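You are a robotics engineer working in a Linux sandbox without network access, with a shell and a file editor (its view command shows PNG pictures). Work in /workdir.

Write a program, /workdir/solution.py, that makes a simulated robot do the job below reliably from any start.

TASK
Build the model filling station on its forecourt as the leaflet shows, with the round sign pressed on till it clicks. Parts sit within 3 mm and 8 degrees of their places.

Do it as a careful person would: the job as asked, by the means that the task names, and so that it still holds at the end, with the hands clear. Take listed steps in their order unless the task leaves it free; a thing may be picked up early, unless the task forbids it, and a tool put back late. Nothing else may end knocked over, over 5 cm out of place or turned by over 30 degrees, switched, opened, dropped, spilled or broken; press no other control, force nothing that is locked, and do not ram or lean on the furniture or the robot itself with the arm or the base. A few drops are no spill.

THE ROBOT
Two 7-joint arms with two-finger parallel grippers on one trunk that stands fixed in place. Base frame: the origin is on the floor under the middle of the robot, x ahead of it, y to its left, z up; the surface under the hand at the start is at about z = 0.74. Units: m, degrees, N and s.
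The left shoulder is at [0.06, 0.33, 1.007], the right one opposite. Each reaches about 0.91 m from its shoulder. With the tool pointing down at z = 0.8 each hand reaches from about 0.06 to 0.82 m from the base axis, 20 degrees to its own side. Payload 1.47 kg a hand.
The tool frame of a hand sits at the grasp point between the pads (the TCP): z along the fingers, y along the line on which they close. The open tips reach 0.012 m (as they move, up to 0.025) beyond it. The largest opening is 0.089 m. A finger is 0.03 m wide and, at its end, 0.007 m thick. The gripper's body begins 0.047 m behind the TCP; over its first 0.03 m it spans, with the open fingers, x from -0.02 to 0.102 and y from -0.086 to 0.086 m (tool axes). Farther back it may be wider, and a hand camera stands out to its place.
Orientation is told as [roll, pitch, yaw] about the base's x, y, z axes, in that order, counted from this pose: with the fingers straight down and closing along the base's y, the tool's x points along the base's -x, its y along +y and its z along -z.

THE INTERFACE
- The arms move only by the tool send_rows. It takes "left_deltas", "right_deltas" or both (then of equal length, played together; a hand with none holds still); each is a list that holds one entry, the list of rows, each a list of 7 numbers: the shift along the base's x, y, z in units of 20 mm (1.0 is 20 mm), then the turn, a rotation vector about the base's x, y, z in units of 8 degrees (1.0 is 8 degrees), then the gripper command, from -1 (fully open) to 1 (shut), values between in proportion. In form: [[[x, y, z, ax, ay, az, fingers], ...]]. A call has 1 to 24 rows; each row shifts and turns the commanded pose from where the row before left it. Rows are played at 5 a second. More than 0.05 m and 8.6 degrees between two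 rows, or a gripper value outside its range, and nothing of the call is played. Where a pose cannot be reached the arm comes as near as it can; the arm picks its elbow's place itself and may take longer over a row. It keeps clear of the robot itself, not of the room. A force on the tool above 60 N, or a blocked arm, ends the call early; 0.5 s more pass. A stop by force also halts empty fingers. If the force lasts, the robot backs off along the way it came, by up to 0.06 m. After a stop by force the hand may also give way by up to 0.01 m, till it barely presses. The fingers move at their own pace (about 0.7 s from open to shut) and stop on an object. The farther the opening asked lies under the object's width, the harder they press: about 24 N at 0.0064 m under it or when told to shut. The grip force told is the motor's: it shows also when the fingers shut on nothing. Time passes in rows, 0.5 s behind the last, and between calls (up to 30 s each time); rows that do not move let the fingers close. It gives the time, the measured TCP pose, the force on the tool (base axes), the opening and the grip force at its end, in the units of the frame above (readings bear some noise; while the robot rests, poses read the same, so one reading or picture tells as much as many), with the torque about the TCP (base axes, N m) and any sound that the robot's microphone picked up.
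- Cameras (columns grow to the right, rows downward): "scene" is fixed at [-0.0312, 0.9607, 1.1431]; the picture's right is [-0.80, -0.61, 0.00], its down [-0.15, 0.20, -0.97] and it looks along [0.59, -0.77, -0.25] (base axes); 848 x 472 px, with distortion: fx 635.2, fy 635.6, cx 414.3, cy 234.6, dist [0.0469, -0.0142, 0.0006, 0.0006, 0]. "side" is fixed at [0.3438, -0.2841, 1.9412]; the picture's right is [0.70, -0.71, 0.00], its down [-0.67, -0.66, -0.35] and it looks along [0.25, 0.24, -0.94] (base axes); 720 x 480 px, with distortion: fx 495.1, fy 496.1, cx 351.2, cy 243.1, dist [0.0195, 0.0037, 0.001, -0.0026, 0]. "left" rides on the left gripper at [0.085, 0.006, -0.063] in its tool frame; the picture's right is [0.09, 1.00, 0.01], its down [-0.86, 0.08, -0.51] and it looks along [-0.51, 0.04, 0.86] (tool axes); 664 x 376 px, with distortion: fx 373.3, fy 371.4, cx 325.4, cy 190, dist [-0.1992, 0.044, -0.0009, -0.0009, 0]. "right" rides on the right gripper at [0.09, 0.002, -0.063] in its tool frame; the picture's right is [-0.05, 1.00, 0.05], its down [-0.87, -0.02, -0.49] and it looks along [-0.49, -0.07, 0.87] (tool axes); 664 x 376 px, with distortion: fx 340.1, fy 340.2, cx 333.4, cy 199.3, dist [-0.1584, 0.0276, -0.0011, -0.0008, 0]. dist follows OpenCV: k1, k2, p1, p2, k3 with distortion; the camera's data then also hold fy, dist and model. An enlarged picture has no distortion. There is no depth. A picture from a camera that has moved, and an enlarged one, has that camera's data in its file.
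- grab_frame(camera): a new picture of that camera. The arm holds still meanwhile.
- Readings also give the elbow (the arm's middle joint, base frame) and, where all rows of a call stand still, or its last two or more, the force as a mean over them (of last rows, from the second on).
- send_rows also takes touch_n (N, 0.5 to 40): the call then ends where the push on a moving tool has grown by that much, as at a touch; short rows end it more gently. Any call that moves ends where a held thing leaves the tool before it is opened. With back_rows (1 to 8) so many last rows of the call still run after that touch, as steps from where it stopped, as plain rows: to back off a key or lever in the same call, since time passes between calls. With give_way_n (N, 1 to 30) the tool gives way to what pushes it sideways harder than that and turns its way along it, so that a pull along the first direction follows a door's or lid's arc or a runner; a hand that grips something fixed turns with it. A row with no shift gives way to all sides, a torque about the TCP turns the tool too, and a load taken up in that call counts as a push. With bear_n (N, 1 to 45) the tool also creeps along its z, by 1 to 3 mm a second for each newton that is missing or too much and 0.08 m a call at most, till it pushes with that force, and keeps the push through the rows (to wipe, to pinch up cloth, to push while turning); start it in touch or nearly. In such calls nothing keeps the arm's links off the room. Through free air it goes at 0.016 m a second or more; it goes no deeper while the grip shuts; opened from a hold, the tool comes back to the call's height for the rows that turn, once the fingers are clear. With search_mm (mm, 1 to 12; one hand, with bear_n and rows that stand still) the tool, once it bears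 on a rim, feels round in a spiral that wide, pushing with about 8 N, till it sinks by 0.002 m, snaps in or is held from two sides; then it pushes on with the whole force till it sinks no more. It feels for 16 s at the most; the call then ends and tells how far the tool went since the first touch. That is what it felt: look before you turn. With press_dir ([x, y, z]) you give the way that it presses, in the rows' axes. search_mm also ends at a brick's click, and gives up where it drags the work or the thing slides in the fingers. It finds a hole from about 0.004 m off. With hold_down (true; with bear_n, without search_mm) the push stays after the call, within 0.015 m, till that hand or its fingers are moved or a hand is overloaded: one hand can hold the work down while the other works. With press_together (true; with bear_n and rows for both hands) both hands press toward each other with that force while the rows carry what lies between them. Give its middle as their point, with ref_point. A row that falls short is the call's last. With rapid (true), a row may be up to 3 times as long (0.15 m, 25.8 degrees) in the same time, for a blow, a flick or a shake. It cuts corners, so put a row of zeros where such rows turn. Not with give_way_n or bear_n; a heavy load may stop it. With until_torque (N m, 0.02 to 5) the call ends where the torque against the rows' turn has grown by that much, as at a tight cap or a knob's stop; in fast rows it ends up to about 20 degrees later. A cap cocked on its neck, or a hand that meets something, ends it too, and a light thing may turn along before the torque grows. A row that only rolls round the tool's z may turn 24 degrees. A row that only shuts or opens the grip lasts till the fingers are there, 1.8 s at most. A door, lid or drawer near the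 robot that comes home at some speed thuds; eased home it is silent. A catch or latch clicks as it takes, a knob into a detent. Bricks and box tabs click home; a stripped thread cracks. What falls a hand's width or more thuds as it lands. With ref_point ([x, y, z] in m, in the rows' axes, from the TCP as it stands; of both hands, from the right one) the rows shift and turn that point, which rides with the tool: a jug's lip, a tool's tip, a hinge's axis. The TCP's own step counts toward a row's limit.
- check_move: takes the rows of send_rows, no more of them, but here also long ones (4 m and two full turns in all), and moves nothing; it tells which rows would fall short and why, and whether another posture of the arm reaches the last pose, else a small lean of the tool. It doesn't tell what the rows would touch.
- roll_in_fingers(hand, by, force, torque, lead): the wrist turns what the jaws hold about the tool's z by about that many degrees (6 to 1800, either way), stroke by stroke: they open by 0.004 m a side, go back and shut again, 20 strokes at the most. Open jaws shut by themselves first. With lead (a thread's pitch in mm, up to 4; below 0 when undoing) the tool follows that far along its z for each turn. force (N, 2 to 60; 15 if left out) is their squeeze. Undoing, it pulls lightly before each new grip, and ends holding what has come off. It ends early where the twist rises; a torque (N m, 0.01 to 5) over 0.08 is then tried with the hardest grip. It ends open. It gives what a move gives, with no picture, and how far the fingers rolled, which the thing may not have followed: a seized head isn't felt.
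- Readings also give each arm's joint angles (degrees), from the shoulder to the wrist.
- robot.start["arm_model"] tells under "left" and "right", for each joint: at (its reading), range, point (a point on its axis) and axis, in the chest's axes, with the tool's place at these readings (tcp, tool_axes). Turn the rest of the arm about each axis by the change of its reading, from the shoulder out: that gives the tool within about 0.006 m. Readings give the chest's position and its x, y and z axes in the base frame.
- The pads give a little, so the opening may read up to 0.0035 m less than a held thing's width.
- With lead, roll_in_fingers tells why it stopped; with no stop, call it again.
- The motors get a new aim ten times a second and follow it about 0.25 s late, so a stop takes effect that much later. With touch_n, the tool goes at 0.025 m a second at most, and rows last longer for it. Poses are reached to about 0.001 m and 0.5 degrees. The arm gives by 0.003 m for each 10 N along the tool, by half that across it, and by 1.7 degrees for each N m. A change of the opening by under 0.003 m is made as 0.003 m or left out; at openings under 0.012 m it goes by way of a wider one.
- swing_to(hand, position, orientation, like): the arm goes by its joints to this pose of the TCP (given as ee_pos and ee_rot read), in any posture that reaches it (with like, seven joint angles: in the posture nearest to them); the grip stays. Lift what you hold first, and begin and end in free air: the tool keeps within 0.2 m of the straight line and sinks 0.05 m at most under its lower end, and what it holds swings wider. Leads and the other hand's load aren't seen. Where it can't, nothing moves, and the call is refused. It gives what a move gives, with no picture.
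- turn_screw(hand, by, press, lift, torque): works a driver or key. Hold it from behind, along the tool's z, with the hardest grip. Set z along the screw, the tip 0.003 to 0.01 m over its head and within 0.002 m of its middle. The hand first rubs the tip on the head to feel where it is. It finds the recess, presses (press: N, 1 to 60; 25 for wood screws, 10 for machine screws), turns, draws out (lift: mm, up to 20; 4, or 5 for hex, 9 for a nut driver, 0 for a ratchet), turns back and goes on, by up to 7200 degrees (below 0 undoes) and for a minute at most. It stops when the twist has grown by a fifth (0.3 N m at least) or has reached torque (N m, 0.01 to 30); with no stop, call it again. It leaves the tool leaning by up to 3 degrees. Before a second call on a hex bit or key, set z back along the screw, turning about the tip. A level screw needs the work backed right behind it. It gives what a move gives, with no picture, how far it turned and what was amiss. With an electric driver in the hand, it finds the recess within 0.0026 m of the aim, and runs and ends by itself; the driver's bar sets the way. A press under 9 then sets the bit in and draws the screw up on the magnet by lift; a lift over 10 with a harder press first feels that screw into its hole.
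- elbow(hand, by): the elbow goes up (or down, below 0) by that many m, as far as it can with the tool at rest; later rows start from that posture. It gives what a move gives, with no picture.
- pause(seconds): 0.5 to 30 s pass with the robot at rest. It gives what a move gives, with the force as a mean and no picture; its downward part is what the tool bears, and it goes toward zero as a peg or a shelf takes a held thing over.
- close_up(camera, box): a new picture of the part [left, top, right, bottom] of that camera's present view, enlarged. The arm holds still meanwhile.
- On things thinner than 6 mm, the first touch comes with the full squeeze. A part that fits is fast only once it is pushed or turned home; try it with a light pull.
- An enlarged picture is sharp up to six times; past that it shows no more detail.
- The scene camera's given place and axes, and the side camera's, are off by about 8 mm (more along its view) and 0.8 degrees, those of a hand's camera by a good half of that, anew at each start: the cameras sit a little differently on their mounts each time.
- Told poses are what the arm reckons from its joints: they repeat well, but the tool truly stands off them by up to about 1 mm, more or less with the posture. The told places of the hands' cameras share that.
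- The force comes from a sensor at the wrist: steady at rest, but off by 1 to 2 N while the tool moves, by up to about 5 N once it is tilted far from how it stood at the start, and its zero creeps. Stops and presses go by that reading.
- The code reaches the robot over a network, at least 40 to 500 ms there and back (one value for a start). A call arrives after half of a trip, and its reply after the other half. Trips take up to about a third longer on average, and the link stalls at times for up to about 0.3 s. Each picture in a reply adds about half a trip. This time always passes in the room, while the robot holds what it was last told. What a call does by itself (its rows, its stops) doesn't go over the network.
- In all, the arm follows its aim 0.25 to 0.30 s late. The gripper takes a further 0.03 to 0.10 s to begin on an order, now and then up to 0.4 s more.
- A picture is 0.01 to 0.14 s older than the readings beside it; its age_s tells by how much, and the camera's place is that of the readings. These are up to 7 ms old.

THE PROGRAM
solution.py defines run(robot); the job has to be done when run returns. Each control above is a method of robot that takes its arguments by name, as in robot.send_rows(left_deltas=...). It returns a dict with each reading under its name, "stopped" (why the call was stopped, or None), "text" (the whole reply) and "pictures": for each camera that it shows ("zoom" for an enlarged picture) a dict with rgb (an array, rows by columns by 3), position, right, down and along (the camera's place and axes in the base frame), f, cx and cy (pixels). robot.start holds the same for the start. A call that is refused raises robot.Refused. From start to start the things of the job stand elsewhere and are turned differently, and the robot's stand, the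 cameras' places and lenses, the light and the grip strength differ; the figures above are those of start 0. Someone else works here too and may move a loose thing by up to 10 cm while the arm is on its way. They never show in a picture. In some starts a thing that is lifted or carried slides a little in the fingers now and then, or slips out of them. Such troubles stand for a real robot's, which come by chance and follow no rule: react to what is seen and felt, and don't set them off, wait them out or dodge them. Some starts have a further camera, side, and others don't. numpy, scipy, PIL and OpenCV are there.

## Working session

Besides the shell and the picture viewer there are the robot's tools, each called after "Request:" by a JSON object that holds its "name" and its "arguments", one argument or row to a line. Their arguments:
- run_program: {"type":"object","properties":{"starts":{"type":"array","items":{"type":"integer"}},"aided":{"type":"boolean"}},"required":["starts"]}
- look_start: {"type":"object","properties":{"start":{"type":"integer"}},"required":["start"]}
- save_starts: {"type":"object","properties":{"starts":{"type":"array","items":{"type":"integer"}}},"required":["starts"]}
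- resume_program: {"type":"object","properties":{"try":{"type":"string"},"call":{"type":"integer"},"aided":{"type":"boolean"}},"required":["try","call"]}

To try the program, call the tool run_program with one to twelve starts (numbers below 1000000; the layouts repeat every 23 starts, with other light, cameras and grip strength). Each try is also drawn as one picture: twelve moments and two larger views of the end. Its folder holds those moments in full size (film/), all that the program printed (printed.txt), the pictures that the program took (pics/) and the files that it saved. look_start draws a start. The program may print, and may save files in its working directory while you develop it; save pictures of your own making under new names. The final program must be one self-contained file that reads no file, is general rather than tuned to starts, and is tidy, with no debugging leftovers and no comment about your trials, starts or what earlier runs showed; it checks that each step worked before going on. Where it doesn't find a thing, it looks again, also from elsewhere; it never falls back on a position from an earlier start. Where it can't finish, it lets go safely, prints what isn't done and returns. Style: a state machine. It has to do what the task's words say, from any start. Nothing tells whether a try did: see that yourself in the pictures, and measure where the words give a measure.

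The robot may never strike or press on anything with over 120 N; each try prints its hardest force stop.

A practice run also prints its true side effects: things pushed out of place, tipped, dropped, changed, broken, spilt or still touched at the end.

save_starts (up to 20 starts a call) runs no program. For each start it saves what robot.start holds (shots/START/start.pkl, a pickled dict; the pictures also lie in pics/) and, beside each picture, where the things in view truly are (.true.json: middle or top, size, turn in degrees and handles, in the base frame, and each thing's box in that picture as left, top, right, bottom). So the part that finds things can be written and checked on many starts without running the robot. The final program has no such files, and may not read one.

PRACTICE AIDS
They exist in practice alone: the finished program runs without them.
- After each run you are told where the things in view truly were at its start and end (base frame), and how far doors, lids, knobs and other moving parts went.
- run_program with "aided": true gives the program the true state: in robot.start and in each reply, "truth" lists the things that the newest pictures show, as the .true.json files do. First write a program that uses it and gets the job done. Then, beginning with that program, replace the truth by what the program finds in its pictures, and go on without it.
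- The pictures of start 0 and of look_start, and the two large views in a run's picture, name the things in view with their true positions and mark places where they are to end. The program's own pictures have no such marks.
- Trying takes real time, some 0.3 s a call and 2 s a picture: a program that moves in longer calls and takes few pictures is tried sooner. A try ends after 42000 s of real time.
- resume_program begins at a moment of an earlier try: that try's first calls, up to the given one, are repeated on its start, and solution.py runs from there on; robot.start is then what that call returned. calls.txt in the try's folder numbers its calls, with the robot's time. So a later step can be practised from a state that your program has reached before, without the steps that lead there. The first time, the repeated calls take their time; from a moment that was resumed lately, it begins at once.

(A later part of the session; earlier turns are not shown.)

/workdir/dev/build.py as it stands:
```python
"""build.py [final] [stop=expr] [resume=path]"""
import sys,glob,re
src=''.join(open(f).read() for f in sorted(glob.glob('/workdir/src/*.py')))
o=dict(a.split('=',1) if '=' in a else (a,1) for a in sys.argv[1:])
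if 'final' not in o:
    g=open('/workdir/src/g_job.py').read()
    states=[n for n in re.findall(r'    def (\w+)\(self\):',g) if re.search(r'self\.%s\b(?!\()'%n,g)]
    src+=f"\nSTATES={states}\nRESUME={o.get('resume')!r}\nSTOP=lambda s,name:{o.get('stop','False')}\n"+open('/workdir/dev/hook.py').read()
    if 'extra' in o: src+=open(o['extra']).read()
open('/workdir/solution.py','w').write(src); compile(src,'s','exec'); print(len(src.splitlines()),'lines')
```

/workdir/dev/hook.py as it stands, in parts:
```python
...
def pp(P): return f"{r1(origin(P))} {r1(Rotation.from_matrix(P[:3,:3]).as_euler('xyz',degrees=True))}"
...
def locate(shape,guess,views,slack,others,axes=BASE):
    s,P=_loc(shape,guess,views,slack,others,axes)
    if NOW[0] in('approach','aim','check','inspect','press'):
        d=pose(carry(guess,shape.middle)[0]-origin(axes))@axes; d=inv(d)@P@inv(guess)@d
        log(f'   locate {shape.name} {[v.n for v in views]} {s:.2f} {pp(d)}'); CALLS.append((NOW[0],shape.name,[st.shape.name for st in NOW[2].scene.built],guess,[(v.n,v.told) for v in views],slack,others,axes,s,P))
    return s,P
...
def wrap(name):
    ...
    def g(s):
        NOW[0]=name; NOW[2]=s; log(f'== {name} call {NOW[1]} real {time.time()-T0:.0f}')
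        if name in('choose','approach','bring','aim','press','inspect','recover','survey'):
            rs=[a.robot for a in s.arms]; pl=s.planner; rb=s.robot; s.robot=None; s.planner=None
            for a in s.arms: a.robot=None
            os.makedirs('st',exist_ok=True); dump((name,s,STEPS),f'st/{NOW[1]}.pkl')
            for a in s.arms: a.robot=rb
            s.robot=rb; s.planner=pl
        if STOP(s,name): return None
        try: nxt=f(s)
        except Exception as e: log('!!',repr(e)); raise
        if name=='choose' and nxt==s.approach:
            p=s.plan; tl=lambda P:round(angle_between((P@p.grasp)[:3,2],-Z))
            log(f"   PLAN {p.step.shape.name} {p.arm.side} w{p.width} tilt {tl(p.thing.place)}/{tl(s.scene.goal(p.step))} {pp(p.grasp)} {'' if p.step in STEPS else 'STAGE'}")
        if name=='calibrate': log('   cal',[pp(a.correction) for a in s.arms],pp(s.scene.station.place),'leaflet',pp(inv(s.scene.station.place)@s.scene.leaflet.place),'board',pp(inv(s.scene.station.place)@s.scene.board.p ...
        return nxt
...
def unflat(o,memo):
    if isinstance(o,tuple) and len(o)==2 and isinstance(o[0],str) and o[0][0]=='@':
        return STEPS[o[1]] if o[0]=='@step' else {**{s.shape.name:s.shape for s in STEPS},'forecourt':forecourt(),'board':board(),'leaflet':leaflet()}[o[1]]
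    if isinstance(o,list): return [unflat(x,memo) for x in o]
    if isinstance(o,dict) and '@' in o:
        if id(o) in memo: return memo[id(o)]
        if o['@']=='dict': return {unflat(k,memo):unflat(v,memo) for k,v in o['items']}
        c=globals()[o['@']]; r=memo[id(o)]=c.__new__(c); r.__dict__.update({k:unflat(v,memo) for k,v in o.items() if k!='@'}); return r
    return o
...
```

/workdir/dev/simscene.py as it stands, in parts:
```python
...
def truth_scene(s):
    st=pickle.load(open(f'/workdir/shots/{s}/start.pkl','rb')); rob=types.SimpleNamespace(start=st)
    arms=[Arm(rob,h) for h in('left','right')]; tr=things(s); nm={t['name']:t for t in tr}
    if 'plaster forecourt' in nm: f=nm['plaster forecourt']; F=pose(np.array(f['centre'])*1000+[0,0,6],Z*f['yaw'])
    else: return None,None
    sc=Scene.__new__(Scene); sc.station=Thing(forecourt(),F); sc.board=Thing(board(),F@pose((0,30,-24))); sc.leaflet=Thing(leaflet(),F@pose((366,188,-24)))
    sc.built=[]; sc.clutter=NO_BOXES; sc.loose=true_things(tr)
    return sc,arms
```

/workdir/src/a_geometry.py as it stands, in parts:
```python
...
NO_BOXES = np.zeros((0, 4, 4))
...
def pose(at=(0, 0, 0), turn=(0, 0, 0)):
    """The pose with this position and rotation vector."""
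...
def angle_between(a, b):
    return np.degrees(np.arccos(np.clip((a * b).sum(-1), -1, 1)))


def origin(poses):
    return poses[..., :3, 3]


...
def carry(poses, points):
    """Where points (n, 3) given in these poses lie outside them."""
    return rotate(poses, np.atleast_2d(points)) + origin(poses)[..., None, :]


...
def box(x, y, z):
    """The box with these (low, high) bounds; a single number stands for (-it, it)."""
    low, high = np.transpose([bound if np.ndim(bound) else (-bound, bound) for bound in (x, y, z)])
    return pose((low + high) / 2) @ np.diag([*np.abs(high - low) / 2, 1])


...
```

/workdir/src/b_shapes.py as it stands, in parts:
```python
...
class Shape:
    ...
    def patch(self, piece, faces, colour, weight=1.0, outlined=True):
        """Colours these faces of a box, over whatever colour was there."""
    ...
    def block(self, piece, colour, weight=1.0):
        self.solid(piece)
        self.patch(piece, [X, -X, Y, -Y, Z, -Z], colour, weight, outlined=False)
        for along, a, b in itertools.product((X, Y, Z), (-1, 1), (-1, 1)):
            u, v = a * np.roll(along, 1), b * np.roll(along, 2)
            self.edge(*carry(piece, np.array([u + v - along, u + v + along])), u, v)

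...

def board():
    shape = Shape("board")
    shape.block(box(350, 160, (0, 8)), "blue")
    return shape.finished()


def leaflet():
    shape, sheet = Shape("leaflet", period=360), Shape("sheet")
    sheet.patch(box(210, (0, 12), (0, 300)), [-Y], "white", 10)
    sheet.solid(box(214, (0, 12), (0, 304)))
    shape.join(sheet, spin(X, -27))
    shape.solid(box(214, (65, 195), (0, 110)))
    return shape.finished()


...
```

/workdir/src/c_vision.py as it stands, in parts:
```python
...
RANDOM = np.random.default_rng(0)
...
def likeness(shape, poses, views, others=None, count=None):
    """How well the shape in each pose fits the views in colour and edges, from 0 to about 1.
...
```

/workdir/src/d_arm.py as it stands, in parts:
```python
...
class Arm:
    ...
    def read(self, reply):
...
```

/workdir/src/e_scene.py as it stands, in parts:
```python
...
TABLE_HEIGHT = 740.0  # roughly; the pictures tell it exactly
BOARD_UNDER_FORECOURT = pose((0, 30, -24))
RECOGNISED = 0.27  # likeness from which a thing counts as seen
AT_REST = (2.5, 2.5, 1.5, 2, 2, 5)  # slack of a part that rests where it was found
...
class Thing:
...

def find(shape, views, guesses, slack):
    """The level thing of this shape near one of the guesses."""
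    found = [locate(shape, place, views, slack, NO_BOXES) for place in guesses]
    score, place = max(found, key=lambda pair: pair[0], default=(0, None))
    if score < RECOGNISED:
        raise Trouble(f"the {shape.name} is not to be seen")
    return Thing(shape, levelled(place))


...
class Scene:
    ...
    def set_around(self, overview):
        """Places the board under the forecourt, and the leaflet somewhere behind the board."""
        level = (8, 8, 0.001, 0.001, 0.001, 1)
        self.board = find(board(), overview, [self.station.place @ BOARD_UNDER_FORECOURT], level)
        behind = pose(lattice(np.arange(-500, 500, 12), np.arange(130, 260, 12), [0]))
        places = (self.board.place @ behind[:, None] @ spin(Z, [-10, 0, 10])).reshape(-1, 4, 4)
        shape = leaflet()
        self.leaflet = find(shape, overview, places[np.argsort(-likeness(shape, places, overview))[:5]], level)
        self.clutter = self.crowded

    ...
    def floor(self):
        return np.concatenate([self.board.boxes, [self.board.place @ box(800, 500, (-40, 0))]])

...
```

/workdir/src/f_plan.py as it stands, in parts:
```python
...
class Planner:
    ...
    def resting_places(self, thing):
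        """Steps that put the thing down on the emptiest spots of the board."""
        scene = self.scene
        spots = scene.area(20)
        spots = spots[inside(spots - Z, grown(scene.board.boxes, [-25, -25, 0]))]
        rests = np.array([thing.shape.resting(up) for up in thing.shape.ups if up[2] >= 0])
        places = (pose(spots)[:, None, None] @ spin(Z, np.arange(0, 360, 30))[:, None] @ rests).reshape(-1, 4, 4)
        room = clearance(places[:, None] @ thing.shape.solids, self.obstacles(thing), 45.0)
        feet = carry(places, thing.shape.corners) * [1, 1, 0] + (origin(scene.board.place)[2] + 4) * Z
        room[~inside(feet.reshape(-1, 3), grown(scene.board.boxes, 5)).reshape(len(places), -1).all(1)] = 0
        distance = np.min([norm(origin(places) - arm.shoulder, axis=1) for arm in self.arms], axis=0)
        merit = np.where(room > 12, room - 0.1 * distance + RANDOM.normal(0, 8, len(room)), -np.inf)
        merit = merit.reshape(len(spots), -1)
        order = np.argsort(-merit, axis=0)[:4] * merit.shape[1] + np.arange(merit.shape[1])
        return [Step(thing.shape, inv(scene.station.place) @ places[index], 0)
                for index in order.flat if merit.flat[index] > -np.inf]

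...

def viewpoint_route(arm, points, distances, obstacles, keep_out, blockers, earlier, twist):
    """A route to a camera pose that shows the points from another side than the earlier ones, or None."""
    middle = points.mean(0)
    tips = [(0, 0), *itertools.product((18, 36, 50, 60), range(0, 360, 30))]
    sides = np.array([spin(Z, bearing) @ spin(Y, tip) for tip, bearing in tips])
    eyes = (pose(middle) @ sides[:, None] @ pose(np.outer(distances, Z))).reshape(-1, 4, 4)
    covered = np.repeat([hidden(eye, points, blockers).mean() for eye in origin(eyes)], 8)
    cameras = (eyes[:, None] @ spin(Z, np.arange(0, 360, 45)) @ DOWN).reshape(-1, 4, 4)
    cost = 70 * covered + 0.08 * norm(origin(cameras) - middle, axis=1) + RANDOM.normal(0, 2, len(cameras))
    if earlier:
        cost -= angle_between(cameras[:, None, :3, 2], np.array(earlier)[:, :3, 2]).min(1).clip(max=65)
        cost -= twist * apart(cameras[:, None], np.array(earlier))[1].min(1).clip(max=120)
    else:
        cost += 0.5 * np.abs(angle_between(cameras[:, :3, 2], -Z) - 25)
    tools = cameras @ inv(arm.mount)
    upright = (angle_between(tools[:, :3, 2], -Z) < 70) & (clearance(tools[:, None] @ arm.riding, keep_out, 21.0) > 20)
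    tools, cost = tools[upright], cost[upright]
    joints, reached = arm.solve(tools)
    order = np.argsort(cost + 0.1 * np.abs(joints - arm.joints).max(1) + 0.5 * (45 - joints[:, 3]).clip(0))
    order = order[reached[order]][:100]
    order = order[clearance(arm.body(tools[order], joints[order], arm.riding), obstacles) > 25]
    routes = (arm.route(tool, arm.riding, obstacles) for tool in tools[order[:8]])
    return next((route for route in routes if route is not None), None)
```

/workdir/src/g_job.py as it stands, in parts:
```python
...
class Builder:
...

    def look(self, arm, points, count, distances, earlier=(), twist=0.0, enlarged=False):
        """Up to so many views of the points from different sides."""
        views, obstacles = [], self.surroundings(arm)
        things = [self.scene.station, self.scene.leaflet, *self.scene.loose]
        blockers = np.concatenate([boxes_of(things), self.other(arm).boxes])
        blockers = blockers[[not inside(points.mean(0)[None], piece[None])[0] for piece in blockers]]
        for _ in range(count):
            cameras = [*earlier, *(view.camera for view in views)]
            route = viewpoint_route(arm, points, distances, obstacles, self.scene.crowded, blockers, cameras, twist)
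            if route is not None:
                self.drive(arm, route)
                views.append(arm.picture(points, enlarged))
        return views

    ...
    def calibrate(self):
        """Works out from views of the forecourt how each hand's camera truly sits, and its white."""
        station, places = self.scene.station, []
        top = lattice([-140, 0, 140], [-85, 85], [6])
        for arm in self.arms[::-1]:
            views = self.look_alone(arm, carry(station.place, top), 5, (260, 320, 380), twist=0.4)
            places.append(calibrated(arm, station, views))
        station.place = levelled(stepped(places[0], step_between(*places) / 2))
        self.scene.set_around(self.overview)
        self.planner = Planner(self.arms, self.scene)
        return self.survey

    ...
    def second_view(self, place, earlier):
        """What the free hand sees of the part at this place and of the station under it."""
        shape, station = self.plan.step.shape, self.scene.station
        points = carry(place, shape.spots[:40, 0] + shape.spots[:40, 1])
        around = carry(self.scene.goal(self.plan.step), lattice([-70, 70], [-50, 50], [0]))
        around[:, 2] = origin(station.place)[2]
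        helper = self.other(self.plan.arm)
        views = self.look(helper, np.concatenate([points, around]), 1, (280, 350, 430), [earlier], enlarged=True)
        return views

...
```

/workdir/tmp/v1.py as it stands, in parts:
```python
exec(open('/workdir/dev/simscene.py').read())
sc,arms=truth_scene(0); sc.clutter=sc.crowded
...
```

View /workdir/tmp/m.png

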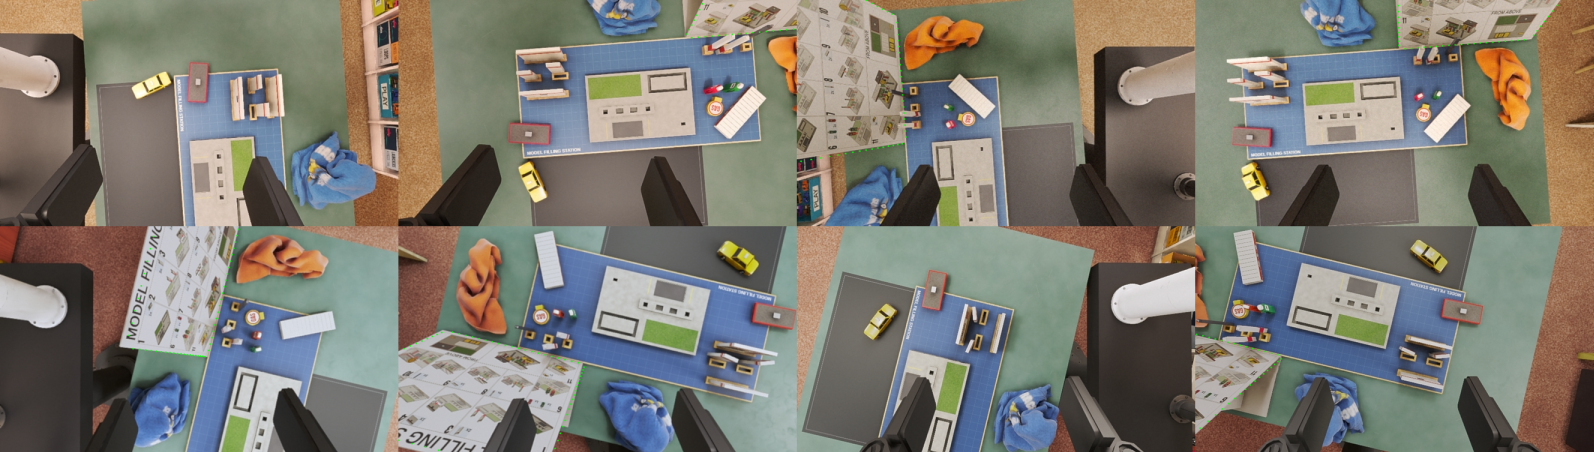

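```bash
cd /workdir; python3 - <<'E'
p='src/b_shapes.py'; s=open(p).read()
s=s.replace('''    shape.block(box(350, 160, (0, 8)), "blue")
''','''    shape.block(box(350, 160, (0, 8)), "wood", 0.02)
    shape.patch(box(346, 156, (7, 8)), [Z], "blue")
''')
open(p,'w').write(s)
p='src/e_scene.py'; s=open(p).read()
s=s.replace("def find(shape, views, guesses, slack):","def find(shape, views, guesses, slack, others=NO_BOXES):").replace("found = [locate(shape, place, views, slack, NO_BOXES) for place in guesses]","found = [locate(shape, place, views, slack, others) for place in guesses]")
s=s.replace("[self.station.place @ BOARD_UNDER_FORECOURT], level)","[self.station.place @ BOARD_UNDER_FORECOURT], level, self.station.boxes)")
open(p,'w').write(s)
E
python3 tmp/l1.py | sed 's/np.float64//g'
```

```text
[627.1  -2.9 765.1] [  0.    0.  -85.8] [  3.2  26.  -24. ] [ 0.   0.  -1.6] [363.9 191.5 -24. ] [ 0.   0.  -0.1] [(0.17), (0.53)] 3.2702431678771973
[626.   -4.8 763.8] [ -0.    0.  -85.9] [3.4 3.1 0.8] [ 0.3 -0.2  0.1] [0.92380952 0.99487179 1.0960452 ]
[692.5  -7.1 751.4] [ 0.   0.  76.8] [  2.2  30.3 -24. ] [0.  0.  0.1] [358.5 188.3 -24. ] [ 0.   0.  -0.3] [(0.22), (0.71)] 3.07177472114563
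[696.7 -13.3 757.5] [-0.  -0.  76.9] [ 2.3  1.3 -7.6] [ 0.7  0.4 -0.1] [0.97192982 0.99283154 1.03745318]
[627.3  -3.5 764. ] [  0.    0.  -85.6] [  3.9  26.5 -24. ] [ 0.   0.  -1.2] [366.4 190.7 -24. ] [ 0.   0.  -0.5] [(0.16), (0.52)] 2.957125186920166
0.28429930541812554
16 0.4
18 0.07
20 0.21
21 0.36
22 0.41
```

View /workdir/tmp/m.png

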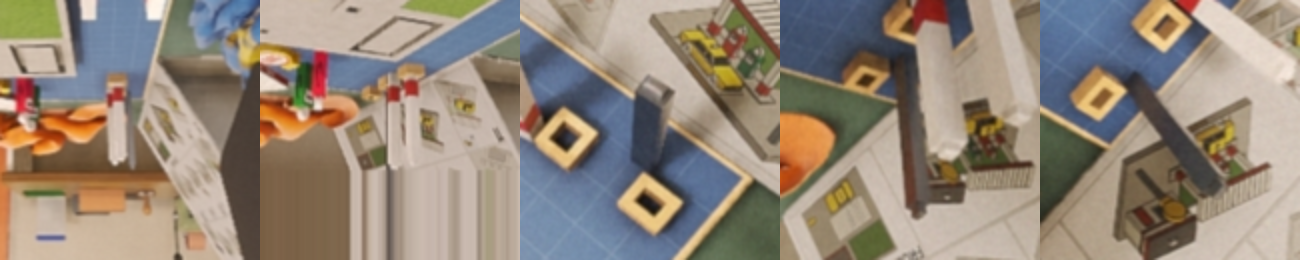

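```bash
cd /workdir; ls -la --time-style=full-iso runs/022_start*/film.png; python3 - <<'E'
p='src/b_shapes.py'; s=open(p).read()
a=s.index("def board():"); b=s.index("def leaflet")
s=s[:a]+s[b:]
open(p,'w').write(s)
p='src/e_scene.py'; s=open(p).read()
s=s.replace("def find(shape, views, guesses, slack, others=NO_BOXES):","def find(shape, views, guesses, slack):").replace("found = [locate(shape, place, views, slack, others) for place in guesses]","found = [locate(shape, place, views, slack, NO_BOXES) for place in guesses]")
s=s.replace("BOARD_UNDER_FORECOURT = pose((0, 30, -24))\n","")
s=s.replace('''        level = (8, 8, 0.001, 0.001, 0.001, 1)
        self.board = find(board(), overview, [self.station.place @ BOARD_UNDER_FORECOURT], level, self.station.boxes)
''','''        self.table = self.station.place @ pose((0, 30, -24))  # under the middle of the board
        self.board = self.table @ box(350, 160, (0, 8))[None]
''')
s=s.replace("places[np.argsort(-likeness(shape, places, overview))[:5]], level)","likeliest, (8, 8, 0.001, 0.001, 0.001, 1))")
s=s.replace("        self.leaflet = find(shape, overview, likeliest","        likeliest = places[np.argsort(-likeness(shape, places, overview))[:5]]\n        self.leaflet = find(shape, overview, likeliest")
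s=s.replace("self.board.place","self.table").replace("self.board.boxes","self.board")
open(p,'w').write(s)
p='src/f_plan.py'; s=open(p).read()
s=s.replace("scene.board.place","scene.table").replace("scene.board.boxes","scene.board")
s=s.replace("blockers, earlier, twist):","blockers, earlier, spread, twist):").replace(".min(1).clip(max=65)",".min(1).clip(max=spread)")
s=s.replace('''    cost = 70 * covered + 0.08 * norm(origin(cameras) - middle, axis=1) + RANDOM.normal(0, 2, len(cameras))
    if earlier:
''','''    cost = (70 * covered + 0.08 * norm(origin(cameras) - middle, axis=1) + RANDOM.normal(0, 2, len(cameras))
            + 0.3 * np.abs(angle_between(cameras[:, :3, 2], -Z) - 28))
    if earlier:
''').replace('''    else:
        cost += 0.5 * np.abs(angle_between(cameras[:, :3, 2], -Z) - 25)
''','').replace("(18, 36, 50, 60)","(16, 30, 44, 58)")
open(p,'w').write(s)
p='src/g_job.py'; s=open(p).read()
s=s.replace("earlier=(), twist=0.0, enlarged=False","earlier=(), spread=45, twist=0.0, enlarged=False").replace("blockers, cameras, twist)","blockers, cameras, spread, twist)")
s=s.replace("[earlier], enlarged=True)","[earlier], 70, enlarged=True)").replace("(260, 320, 380), twist=0.4)","(260, 320, 380), spread=55, twist=0.4)")
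s=s.replace("carry(station.place, top), 5,","carry(station.place, top), 4,")
open(p,'w').write(s)
p='dev/hook.py'; s=open(p).read()
s=s.replace(",'board',pp(inv(s.scene.station.place)@s.scene.board.place)","").replace("'board':board(),","")
open(p,'w').write(s)
p='dev/simscene.py'; s=open(p).read()
s=s.replace("sc.board=Thing(board(),F@pose((0,30,-24)))","sc.table=F@pose((0,30,-24)); sc.board=sc.table@box(350,160,(0,8))[None]")
open(p,'w').write(s)
E
python3 dev/build.py "stop=name=='choose' or s.setbacks>1"; grep -n "board" src/*.py | cut -c1-170
```

```text
-rw-r--r-- 1 agent agent 1559839 1970-01-01 00:00:00.000000000 +0000 runs/022_start0/film.png
-rw-r--r-- 1 agent agent 1694287 1970-01-01 00:00:00.000000000 +0000 runs/022_start4/film.png
1741 lines
src/e_scene.py:73:        """Places the board under the forecourt, and the leaflet somewhere behind the board."""
src/e_scene.py:74:        self.table = self.station.place @ pose((0, 30, -24))  # under the middle of the board
src/e_scene.py:75:        self.board = self.table @ box(350, 160, (0, 8))[None]
src/e_scene.py:85:        return np.concatenate([self.board, [self.table @ box(800, 500, (-40, 0))]])
src/e_scene.py:97:        """The points, let down onto the forecourt, the board or the table."""
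src/e_scene.py:99:        for surface, height in ((self.board, 8), (self.station.boxes[:1], 16)):
src/e_scene.py:153:        """Finds the wooden holders on the board, and what lies heaped on the table around it."""
src/e_scene.py:156:        cells = cells[inside(cells - Z, grown(self.board, [-8, -8, 0]))] + 7 * Z
src/e_scene.py:161:        cells = cells[~inside(cells - Z, grown(np.concatenate([self.board, known]), 20))]
src/f_plan.py:112:        """Steps that put the thing down on the emptiest spots of the board."""
src/f_plan.py:115:        spots = spots[inside(spots - Z, grown(scene.board, [-25, -25, 0]))]
src/f_plan.py:120:        room[~inside(feet.reshape(-1, 3), grown(scene.board, 5)).reshape(len(places), -1).all(1)] = 0
src/g_job.py:98:        """Finds the forecourt, its board and the leaflet from high above."""
src/g_job.py:123:        """Looks over the whole board and the table in front of it."""
```

Request:
{"name": "run_program", "arguments": {
  "starts": [1,2,3,7,10,18,19,21],
  "aided": true
}}

```text
start 1: the program ran to its end; ended at 172 s after 69 calls; force stops 0; side effects: none; picture: runs/023_start1/film.png
truly, at the start (base frame, m): shop front middle [0.776, 0.312, 0.795], turned -82.0 degrees; long shop wall middle [0.672, 0.297, 0.795], turned -82.0 degrees; short shop wall middle [0.74, 0.332, 0.795], turned 178.0 degrees; short shop wall middle [0.701, 0.269, 0.795], turned -178.0 degrees; shop roof middle [0.495, 0.005, 0.761], turned 83.0 degrees; red fuel pump middle [0.734, -0.154, 0.787], turned 33.0 degrees; green fuel pump middle [0.747, -0.217, 0.787], turned -78.0 degrees; canopy column middle [0.844, -0.185, 0.808], turned -101.0 degrees; canopy column middle [0.842, -0.212, 0.808], turned -84.0 degrees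; station canopy middle [0.588, -0.219, 0.763], turned 125.0 degrees; sign pole middle [0.833, -0.252, 0.807], turned -97.0 degrees; model taxi middle [0.545, 0.316, 0.774], turned -3.0 degrees; round sign middle [0.725, -0.269, 0.764], turned -92.0 degrees; plaster forecourt middle [0.661, 0.03, 0.767], turned -82.0 degrees
truly, at the end (base frame, m): shop front middle [0.776, 0.312, 0.795], turned -82.0 degrees; long shop wall middle [0.672, 0.297, 0.795], turned -82.0 degrees; short shop wall middle [0.74, 0.332, 0.795], turned 178.0 degrees; short shop wall middle [0.701, 0.269, 0.795], turned -178.0 degrees; shop roof middle [0.495, 0.005, 0.761], turned 83.0 degrees; red fuel pump middle [0.734, -0.154, 0.787], turned 33.0 degrees; green fuel pump middle [0.747, -0.217, 0.787], turned -78.0 degrees; canopy column middle [0.844, -0.185, 0.808], turned -101.0 degrees; canopy column middle [0.842, -0.212, 0.808], turned -84.0 degrees; station canopy middle [0.588, -0.219, 0.763], turned 125.0 degrees; sign pole middle [0.833, -0.252, 0.807], turned -97.0 degrees; model taxi middle [0.545, 0.316, 0.774], turned -3.0 degrees; round sign middle [0.725, -0.269, 0.764], turned -92.0 degrees; plaster forecourt middle [0.661, 0.03, 0.767], turned -82.0 degrees; blue project board middle [0.69, 0.034, 0.759], turned -82.0 degrees; model filling station leaflet middle [0.996, -0.29, 0.882], turned -82.0 degrees
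Not done: short wall, short wall, long wall, shop front, roof, red pump, green pump, column, column, canopy, pole, sign, taxi, click of the sign
robot 172 s real 352 s calls 69 pics 24

start 2: the program ran to its end; ended at 167 s after 66 calls; force stops 0; side effects: none; picture: runs/023_start2/film.png
truly, at the start (base frame, m): shop front middle [0.843, 0.241, 0.789], turned 82.0 degrees; long shop wall middle [0.739, 0.256, 0.789], turned 82.0 degrees; short shop wall middle [0.796, 0.288, 0.789], turned 172.0 degrees; short shop wall middle [0.759, 0.209, 0.789], turned 162.0 degrees; shop roof middle [0.664, 0.282, 0.76], turned 89.0 degrees; red fuel pump middle [0.647, -0.265, 0.78], turned 63.0 degrees; green fuel pump middle [0.663, -0.235, 0.78], turned -177.0 degrees; canopy column middle [0.768, -0.196, 0.801], turned -117.0 degrees; canopy column middle [0.733, -0.281, 0.801], turned 92.0 degrees; station canopy middle [0.466, -0.241, 0.755], turned -153.0 degrees; sign pole middle [0.73, -0.333, 0.801], turned 93.0 degrees; model taxi middle [0.58, 0.331, 0.768], turned 44.0 degrees; round sign middle [0.61, -0.299, 0.757], turned -158.0 degrees; plaster forecourt middle [0.653, 0.003, 0.761], turned -98.0 degrees; blue project board middle [0.682, -0.001, 0.753], turned -98.0 degrees
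truly, at the end (base frame, m): shop front middle [0.843, 0.241, 0.789], turned 82.0 degrees; long shop wall middle [0.739, 0.256, 0.789], turned 82.0 degrees; short shop wall middle [0.796, 0.288, 0.789], turned 172.0 degrees; short shop wall middle [0.759, 0.209, 0.789], turned 162.0 degrees; shop roof middle [0.664, 0.282, 0.76], turned 89.0 degrees; red fuel pump middle [0.647, -0.265, 0.78], turned 63.0 degrees; green fuel pump middle [0.663, -0.235, 0.78], turned -177.0 degrees; canopy column middle [0.768, -0.196, 0.801], turned -117.0 degrees; canopy column middle [0.733, -0.281, 0.801], turned 92.0 degrees; station canopy middle [0.466, -0.241, 0.755], turned -153.0 degrees; sign pole middle [0.73, -0.333, 0.801], turned 93.0 degrees; model taxi middle [0.58, 0.331, 0.768], turned 44.0 degrees; round sign middle [0.61, -0.299, 0.757], turned -158.0 degrees; plaster forecourt middle [0.653, 0.003, 0.761], turned -98.0 degrees; blue project board middle [0.682, -0.001, 0.753], turned -98.0 degrees; model filling station leaflet middle [0.885, -0.398, 0.876], turned -98.0 degrees
Not done: short wall, short wall, long wall, shop front, roof, red pump, green pump, column, column, canopy, pole, sign, taxi, click of the sign
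robot 166 s real 308 s calls 66 pics 24

start 3: the program ran to its end; ended at 206 s after 69 calls; force stops 0; side effects: none; picture: runs/023_start3/film.png
truly, at the start (base frame, m): shop front middle [0.779, 0.364, 0.788], turned -85.0 degrees; long shop wall middle [0.674, 0.355, 0.788], turned -85.0 degrees; short shop wall middle [0.7, 0.398, 0.788], turned 177.0 degrees; short shop wall middle [0.705, 0.307, 0.788], turned 174.0 degrees; shop roof middle [0.611, 0.343, 0.759], turned -98.0 degrees; red fuel pump middle [0.721, -0.193, 0.779], turned -86.0 degrees; green fuel pump middle [0.7, -0.094, 0.779], turned -99.0 degrees; canopy column middle [0.792, -0.121, 0.8], turned -16.0 degrees; canopy column middle [0.797, -0.147, 0.8], turned 97.0 degrees; station canopy middle [0.631, -0.252, 0.756], turned -52.0 degrees; sign pole middle [0.83, -0.194, 0.8], turned 106.0 degrees; model taxi middle [0.474, 0.333, 0.762], turned 51.0 degrees; round sign middle [0.661, -0.127, 0.756], turned 2.0 degrees
truly, at the end (base frame, m): shop front middle [0.779, 0.364, 0.788], turned -85.0 degrees; long shop wall middle [0.674, 0.355, 0.788], turned -85.0 degrees; short shop wall middle [0.7, 0.398, 0.788], turned 177.0 degrees; short shop wall middle [0.705, 0.307, 0.788], turned 174.0 degrees; shop roof middle [0.611, 0.343, 0.759], turned -98.0 degrees; red fuel pump middle [0.721, -0.193, 0.779], turned -86.0 degrees; green fuel pump middle [0.7, -0.094, 0.779], turned -99.0 degrees; canopy column middle [0.792, -0.121, 0.8], turned -16.0 degrees; canopy column middle [0.797, -0.147, 0.8], turned 97.0 degrees; station canopy middle [0.631, -0.252, 0.756], turned -52.0 degrees; sign pole middle [0.83, -0.194, 0.8], turned 106.0 degrees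; model taxi middle [0.474, 0.333, 0.762], turned 51.0 degrees; round sign middle [0.661, -0.127, 0.756], turned 2.0 degrees; plaster forecourt middle [0.648, 0.089, 0.76], turned -85.0 degrees; blue project board middle [0.678, 0.092, 0.752], turned -85.0 degrees
Not done: short wall, short wall, long wall, shop front, roof, red pump, green pump, column, column, canopy, pole, sign, taxi, click of the sign
robot 205 s real 339 s calls 69 pics 24

start 7: the program ran to its end; ended at 62 s after 22 calls; force stops 0; side effects: none; picture: runs/023_start7/film.png
truly, at the start (base frame, m): shop front middle [0.457, -0.324, 0.792], turned 77.0 degrees; long shop wall middle [0.577, -0.356, 0.792], turned 82.0 degrees; short shop wall middle [0.519, -0.388, 0.792], turned -8.0 degrees; short shop wall middle [0.51, -0.291, 0.792], turned -13.0 degrees; shop roof middle [0.663, -0.368, 0.763], turned 94.0 degrees; red fuel pump middle [0.634, 0.103, 0.783], turned 122.0 degrees; green fuel pump middle [0.661, 0.185, 0.783], turned 72.0 degrees; canopy column middle [0.552, 0.125, 0.804], turned -98.0 degrees; canopy column middle [0.585, 0.181, 0.804], turned 117.0 degrees; station canopy middle [0.765, 0.104, 0.76], turned 141.0 degrees; sign pole middle [0.568, 0.234, 0.804], turned -98.0 degrees; model taxi middle [0.75, -0.458, 0.766], turned 121.0 degrees; round sign middle [0.612, 0.218, 0.76], turned -114.0 degrees; model filling station leaflet middle [0.435, 0.299, 0.878], turned 82.0 degrees; club t-shirt middle [0.366, -0.093, 0.783], its own corners (two of the hem, then the upper outer ends) [[0.384, -0.014, 0.748], [0.39, -0.096, 0.747], [0.268, -0.098, 0.749], [0.441, -0.045, 0.75]], the middle of its top edge [0.302, -0.178, 0.747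], 17% lying open; blue project board middle [0.635, -0.1, 0.756], turned 82.0 degrees
truly, at the end (base frame, m): shop front middle [0.457, -0.324, 0.792], turned 77.0 degrees; long shop wall middle [0.577, -0.356, 0.792], turned 82.0 degrees; short shop wall middle [0.519, -0.388, 0.792], turned -8.0 degrees; short shop wall middle [0.51, -0.291, 0.792], turned -13.0 degrees; shop roof middle [0.663, -0.368, 0.763], turned 94.0 degrees; red fuel pump middle [0.634, 0.103, 0.783], turned 122.0 degrees; green fuel pump middle [0.661, 0.185, 0.783], turned 72.0 degrees; canopy column middle [0.552, 0.125, 0.804], turned -98.0 degrees; canopy column middle [0.585, 0.181, 0.804], turned 117.0 degrees; station canopy middle [0.765, 0.104, 0.76], turned 141.0 degrees; sign pole middle [0.568, 0.234, 0.804], turned -98.0 degrees; model taxi middle [0.75, -0.458, 0.766], turned 121.0 degrees; round sign middle [0.612, 0.218, 0.76], turned -114.0 degrees; model filling station leaflet middle [0.435, 0.299, 0.878], turned 82.0 degrees
calibrate: the right hand fell short
orient: the right hand fell short
Not done: short wall, short wall, long wall, shop front, roof, red pump, green pump, column, column, canopy, pole, sign, taxi, click of the sign
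robot 62 s real 53 s calls 22 pics 5

start 10: the program ran to its end; ended at 171 s after 66 calls; force stops 0; side effects: none; picture: runs/023_start10/film.png
truly, at the start (base frame, m): shop front middle [0.657, 0.256, 0.794], turned 92.0 degrees; long shop wall middle [0.762, 0.259, 0.794], turned 92.0 degrees; short shop wall middle [0.708, 0.298, 0.794], turned -178.0 degrees; short shop wall middle [0.694, 0.199, 0.794], turned -168.0 degrees; shop roof middle [0.589, 0.254, 0.765], turned -70.0 degrees; red fuel pump middle [0.683, -0.271, 0.785], turned -47.0 degrees; green fuel pump middle [0.66, -0.236, 0.785], turned 99.0 degrees; canopy column middle [0.749, -0.236, 0.806], turned 79.0 degrees; canopy column middle [0.779, -0.245, 0.806], turned 109.0 degrees; station canopy middle [0.561, -0.27, 0.762], turned -121.0 degrees; sign pole middle [0.771, -0.343, 0.806], turned 108.0 degrees; model taxi middle [0.508, 0.298, 0.772], turned 85.0 degrees; round sign middle [0.67, -0.308, 0.782], turned 150.0 degrees; model filling station leaflet middle [0.91, -0.364, 0.88], turned -88.0 degrees; plaster forecourt middle [0.614, -0.007, 0.766], turned -88.0 degrees
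truly, at the end (base frame, m): shop front middle [0.657, 0.256, 0.794], turned 92.0 degrees; long shop wall middle [0.762, 0.259, 0.794], turned 92.0 degrees; short shop wall middle [0.708, 0.298, 0.794], turned -178.0 degrees; short shop wall middle [0.694, 0.199, 0.794], turned -168.0 degrees; shop roof middle [0.589, 0.254, 0.765], turned -70.0 degrees; red fuel pump middle [0.683, -0.271, 0.785], turned -47.0 degrees; green fuel pump middle [0.66, -0.236, 0.785], turned 99.0 degrees; canopy column middle [0.749, -0.236, 0.806], turned 79.0 degrees; canopy column middle [0.779, -0.245, 0.806], turned 109.0 degrees; station canopy middle [0.561, -0.27, 0.762], turned -121.0 degrees; sign pole middle [0.771, -0.343, 0.806], turned 108.0 degrees; model taxi middle [0.508, 0.298, 0.772], turned 85.0 degrees; round sign middle [0.67, -0.308, 0.782], turned 150.0 degrees; plaster forecourt middle [0.614, -0.007, 0.766], turned -88.0 degrees; model filling station leaflet middle [0.91, -0.364, 0.88], turned -88.0 degrees; blue project board middle [0.644, -0.006, 0.758], turned -88.0 degrees
Not done: short wall, short wall, long wall, shop front, roof, red pump, green pump, column, column, canopy, pole, sign, taxi, click of the sign
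robot 171 s real 276 s calls 66 pics 24

start 18: the program ran to its end; ended at 182 s after 68 calls; force stops 0; side effects: none; picture: runs/023_start18/film.png
truly, at the start (base frame, m): shop front middle [0.49, -0.228, 0.793], turned -99.0 degrees; long shop wall middle [0.594, -0.243, 0.793], turned -99.0 degrees; short shop wall middle [0.556, -0.261, 0.793], turned -6.0 degrees; short shop wall middle [0.533, -0.173, 0.793], turned 150.0 degrees; shop roof middle [0.684, -0.234, 0.765], turned 29.0 degrees; red fuel pump middle [0.684, 0.273, 0.785], turned -103.0 degrees; green fuel pump middle [0.68, 0.229, 0.785], turned -81.0 degrees; canopy column middle [0.584, 0.213, 0.806], turned 174.0 degrees; canopy column middle [0.578, 0.292, 0.806], turned -99.0 degrees; station canopy middle [0.814, 0.337, 0.761], turned -176.0 degrees; sign pole middle [0.61, 0.357, 0.805], turned -91.0 degrees; model taxi middle [0.856, -0.265, 0.764], turned 109.0 degrees; round sign middle [0.623, 0.313, 0.762], turned 48.0 degrees; model filling station leaflet middle [0.454, 0.412, 0.88], turned 81.0 degrees; club t-shirt middle [0.383, 0.019, 0.784], its own corners (two of the hem, then the upper outer ends) [[0.401, 0.099, 0.749], [0.407, 0.016, 0.749], [0.285, 0.015, 0.75], [0.459, 0.068, 0.752]], the middle of its top edge [0.319, -0.065, 0.749], 17% lying open
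truly, at the end (base frame, m): shop front middle [0.49, -0.228, 0.793], turned -99.0 degrees; long shop wall middle [0.594, -0.243, 0.793], turned -99.0 degrees; short shop wall middle [0.556, -0.261, 0.793], turned -6.0 degrees; short shop wall middle [0.533, -0.173, 0.793], turned 150.0 degrees; shop roof middle [0.684, -0.234, 0.765], turned 29.0 degrees; red fuel pump middle [0.684, 0.273, 0.785], turned -103.0 degrees; green fuel pump middle [0.68, 0.229, 0.785], turned -81.0 degrees; canopy column middle [0.584, 0.213, 0.806], turned 174.0 degrees; canopy column middle [0.578, 0.292, 0.806], turned -99.0 degrees; station canopy middle [0.814, 0.337, 0.761], turned -176.0 degrees; sign pole middle [0.61, 0.357, 0.805], turned -91.0 degrees; model taxi middle [0.856, -0.265, 0.764], turned 109.0 degrees; round sign middle [0.623, 0.313, 0.762], turned 48.0 degrees; model filling station leaflet middle [0.454, 0.412, 0.88], turned 81.0 degrees; plaster forecourt middle [0.682, 0.008, 0.765], turned 81.0 degrees; blue project board middle [0.652, 0.013, 0.757], turned 81.0 degrees
Not done: short wall, short wall, long wall, shop front, roof, red pump, green pump, column, column, canopy, pole, sign, taxi, click of the sign
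robot 182 s real 325 s calls 68 pics 24

start 19: the program ran to its end; ended at 175 s after 69 calls; force stops 0; side effects: none; picture: runs/023_start19/film.png
truly, at the start (base frame, m): shop front middle [0.646, -0.295, 0.779], turned -96.0 degrees; long shop wall middle [0.511, -0.258, 0.779], turned -98.0 degrees; short shop wall middle [0.574, -0.311, 0.779], turned -6.0 degrees; short shop wall middle [0.584, -0.231, 0.779], turned -7.0 degrees; shop roof middle [0.72, -0.258, 0.751], turned -108.0 degrees; red fuel pump middle [0.693, 0.164, 0.771], turned -30.0 degrees; green fuel pump middle [0.689, 0.256, 0.771], turned 139.0 degrees; canopy column middle [0.591, 0.227, 0.792], turned 164.0 degrees; canopy column middle [0.619, 0.266, 0.792], turned 111.0 degrees; station canopy middle [0.824, 0.246, 0.747], turned -41.0 degrees; sign pole middle [0.604, 0.312, 0.791], turned -97.0 degrees; model taxi middle [0.919, -0.254, 0.75], turned -136.0 degrees; round sign middle [0.636, 0.222, 0.748], turned 149.0 degrees; club t-shirt middle [0.412, -0.022, 0.77], its own corners (two of the hem, then the upper outer ends) [[0.427, 0.058, 0.735], [0.436, -0.024, 0.735], [0.314, -0.029, 0.737], [0.486, 0.03, 0.738]], the middle of its top edge [0.35, -0.108, 0.735], 17% lying open; model filling station leaflet middle [0.469, 0.373, 0.866], turned 83.0 degrees; blue project board middle [0.681, -0.019, 0.743], turned 83.0 degrees
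truly, at the end (base frame, m): shop front middle [0.646, -0.295, 0.779], turned -96.0 degrees; long shop wall middle [0.511, -0.258, 0.779], turned -98.0 degrees; short shop wall middle [0.574, -0.311, 0.779], turned -6.0 degrees; short shop wall middle [0.584, -0.231, 0.779], turned -7.0 degrees; shop roof middle [0.72, -0.258, 0.751], turned -108.0 degrees; red fuel pump middle [0.693, 0.164, 0.771], turned -30.0 degrees; green fuel pump middle [0.689, 0.256, 0.771], turned 139.0 degrees; canopy column middle [0.591, 0.227, 0.792], turned 164.0 degrees; canopy column middle [0.619, 0.266, 0.792], turned 111.0 degrees; station canopy middle [0.824, 0.246, 0.747], turned -41.0 degrees; sign pole middle [0.604, 0.312, 0.791], turned -97.0 degrees; model taxi middle [0.919, -0.254, 0.75], turned -136.0 degrees; round sign middle [0.636, 0.222, 0.748], turned 149.0 degrees; model filling station leaflet middle [0.469, 0.373, 0.866], turned 83.0 degrees; plaster forecourt middle [0.711, -0.023, 0.751], turned 83.0 degrees; blue project board middle [0.681, -0.019, 0.743], turned 83.0 degrees
Not done: short wall, short wall, long wall, shop front, roof, red pump, green pump, column, column, canopy, pole, sign, taxi, click of the sign
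robot 175 s real 356 s calls 69 pics 24

start 21: the program ran to its end; ended at 189 s after 71 calls; force stops 0; side effects: none; picture: runs/023_start21/film.png
truly, at the start (base frame, m): shop front middle [0.665, 0.418, 0.791], turned 93.0 degrees; long shop wall middle [0.77, 0.425, 0.791], turned 94.0 degrees; short shop wall middle [0.692, 0.456, 0.791], turned -170.0 degrees; short shop wall middle [0.698, 0.395, 0.791], turned -168.0 degrees; shop roof middle [0.454, 0.421, 0.758], turned 68.0 degrees; red fuel pump middle [0.695, -0.099, 0.782], turned -37.0 degrees; green fuel pump middle [0.709, -0.057, 0.782], turned -130.0 degrees; canopy column middle [0.793, -0.046, 0.803], turned -175.0 degrees; canopy column middle [0.797, -0.101, 0.803], turned -178.0 degrees; station canopy middle [0.601, -0.102, 0.759], turned -135.0 degrees; sign pole middle [0.816, -0.157, 0.803], turned 79.0 degrees; model taxi middle [0.454, 0.109, 0.763], turned 13.0 degrees; round sign middle [0.747, -0.121, 0.759], turned 166.0 degrees; plaster forecourt middle [0.634, 0.153, 0.763], turned -86.0 degrees; blue project board middle [0.663, 0.155, 0.755], turned -86.0 degrees
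truly, at the end (base frame, m): shop front middle [0.665, 0.418, 0.791], turned 93.0 degrees; long shop wall middle [0.77, 0.425, 0.791], turned 94.0 degrees; short shop wall middle [0.692, 0.456, 0.791], turned -170.0 degrees; short shop wall middle [0.698, 0.395, 0.791], turned -168.0 degrees; shop roof middle [0.454, 0.421, 0.758], turned 68.0 degrees; red fuel pump middle [0.695, -0.099, 0.782], turned -37.0 degrees; green fuel pump middle [0.709, -0.057, 0.782], turned -130.0 degrees; canopy column middle [0.793, -0.046, 0.803], turned -175.0 degrees; canopy column middle [0.797, -0.101, 0.803], turned -178.0 degrees; station canopy middle [0.601, -0.102, 0.759], turned -135.0 degrees; sign pole middle [0.816, -0.157, 0.803], turned 79.0 degrees; model taxi middle [0.454, 0.109, 0.763], turned 13.0 degrees; round sign middle [0.747, -0.121, 0.759], turned 166.0 degrees; plaster forecourt middle [0.634, 0.153, 0.763], turned -86.0 degrees; blue project board middle [0.663, 0.155, 0.755], turned -86.0 degrees; model filling station leaflet middle [0.944, -0.191, 0.877], turned -86.0 degrees
Not done: short wall, short wall, long wall, shop front, roof, red pump, green pump, column, column, canopy, pole, sign, taxi, click of the sign
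robot 188 s real 327 s calls 71 pics 24
```

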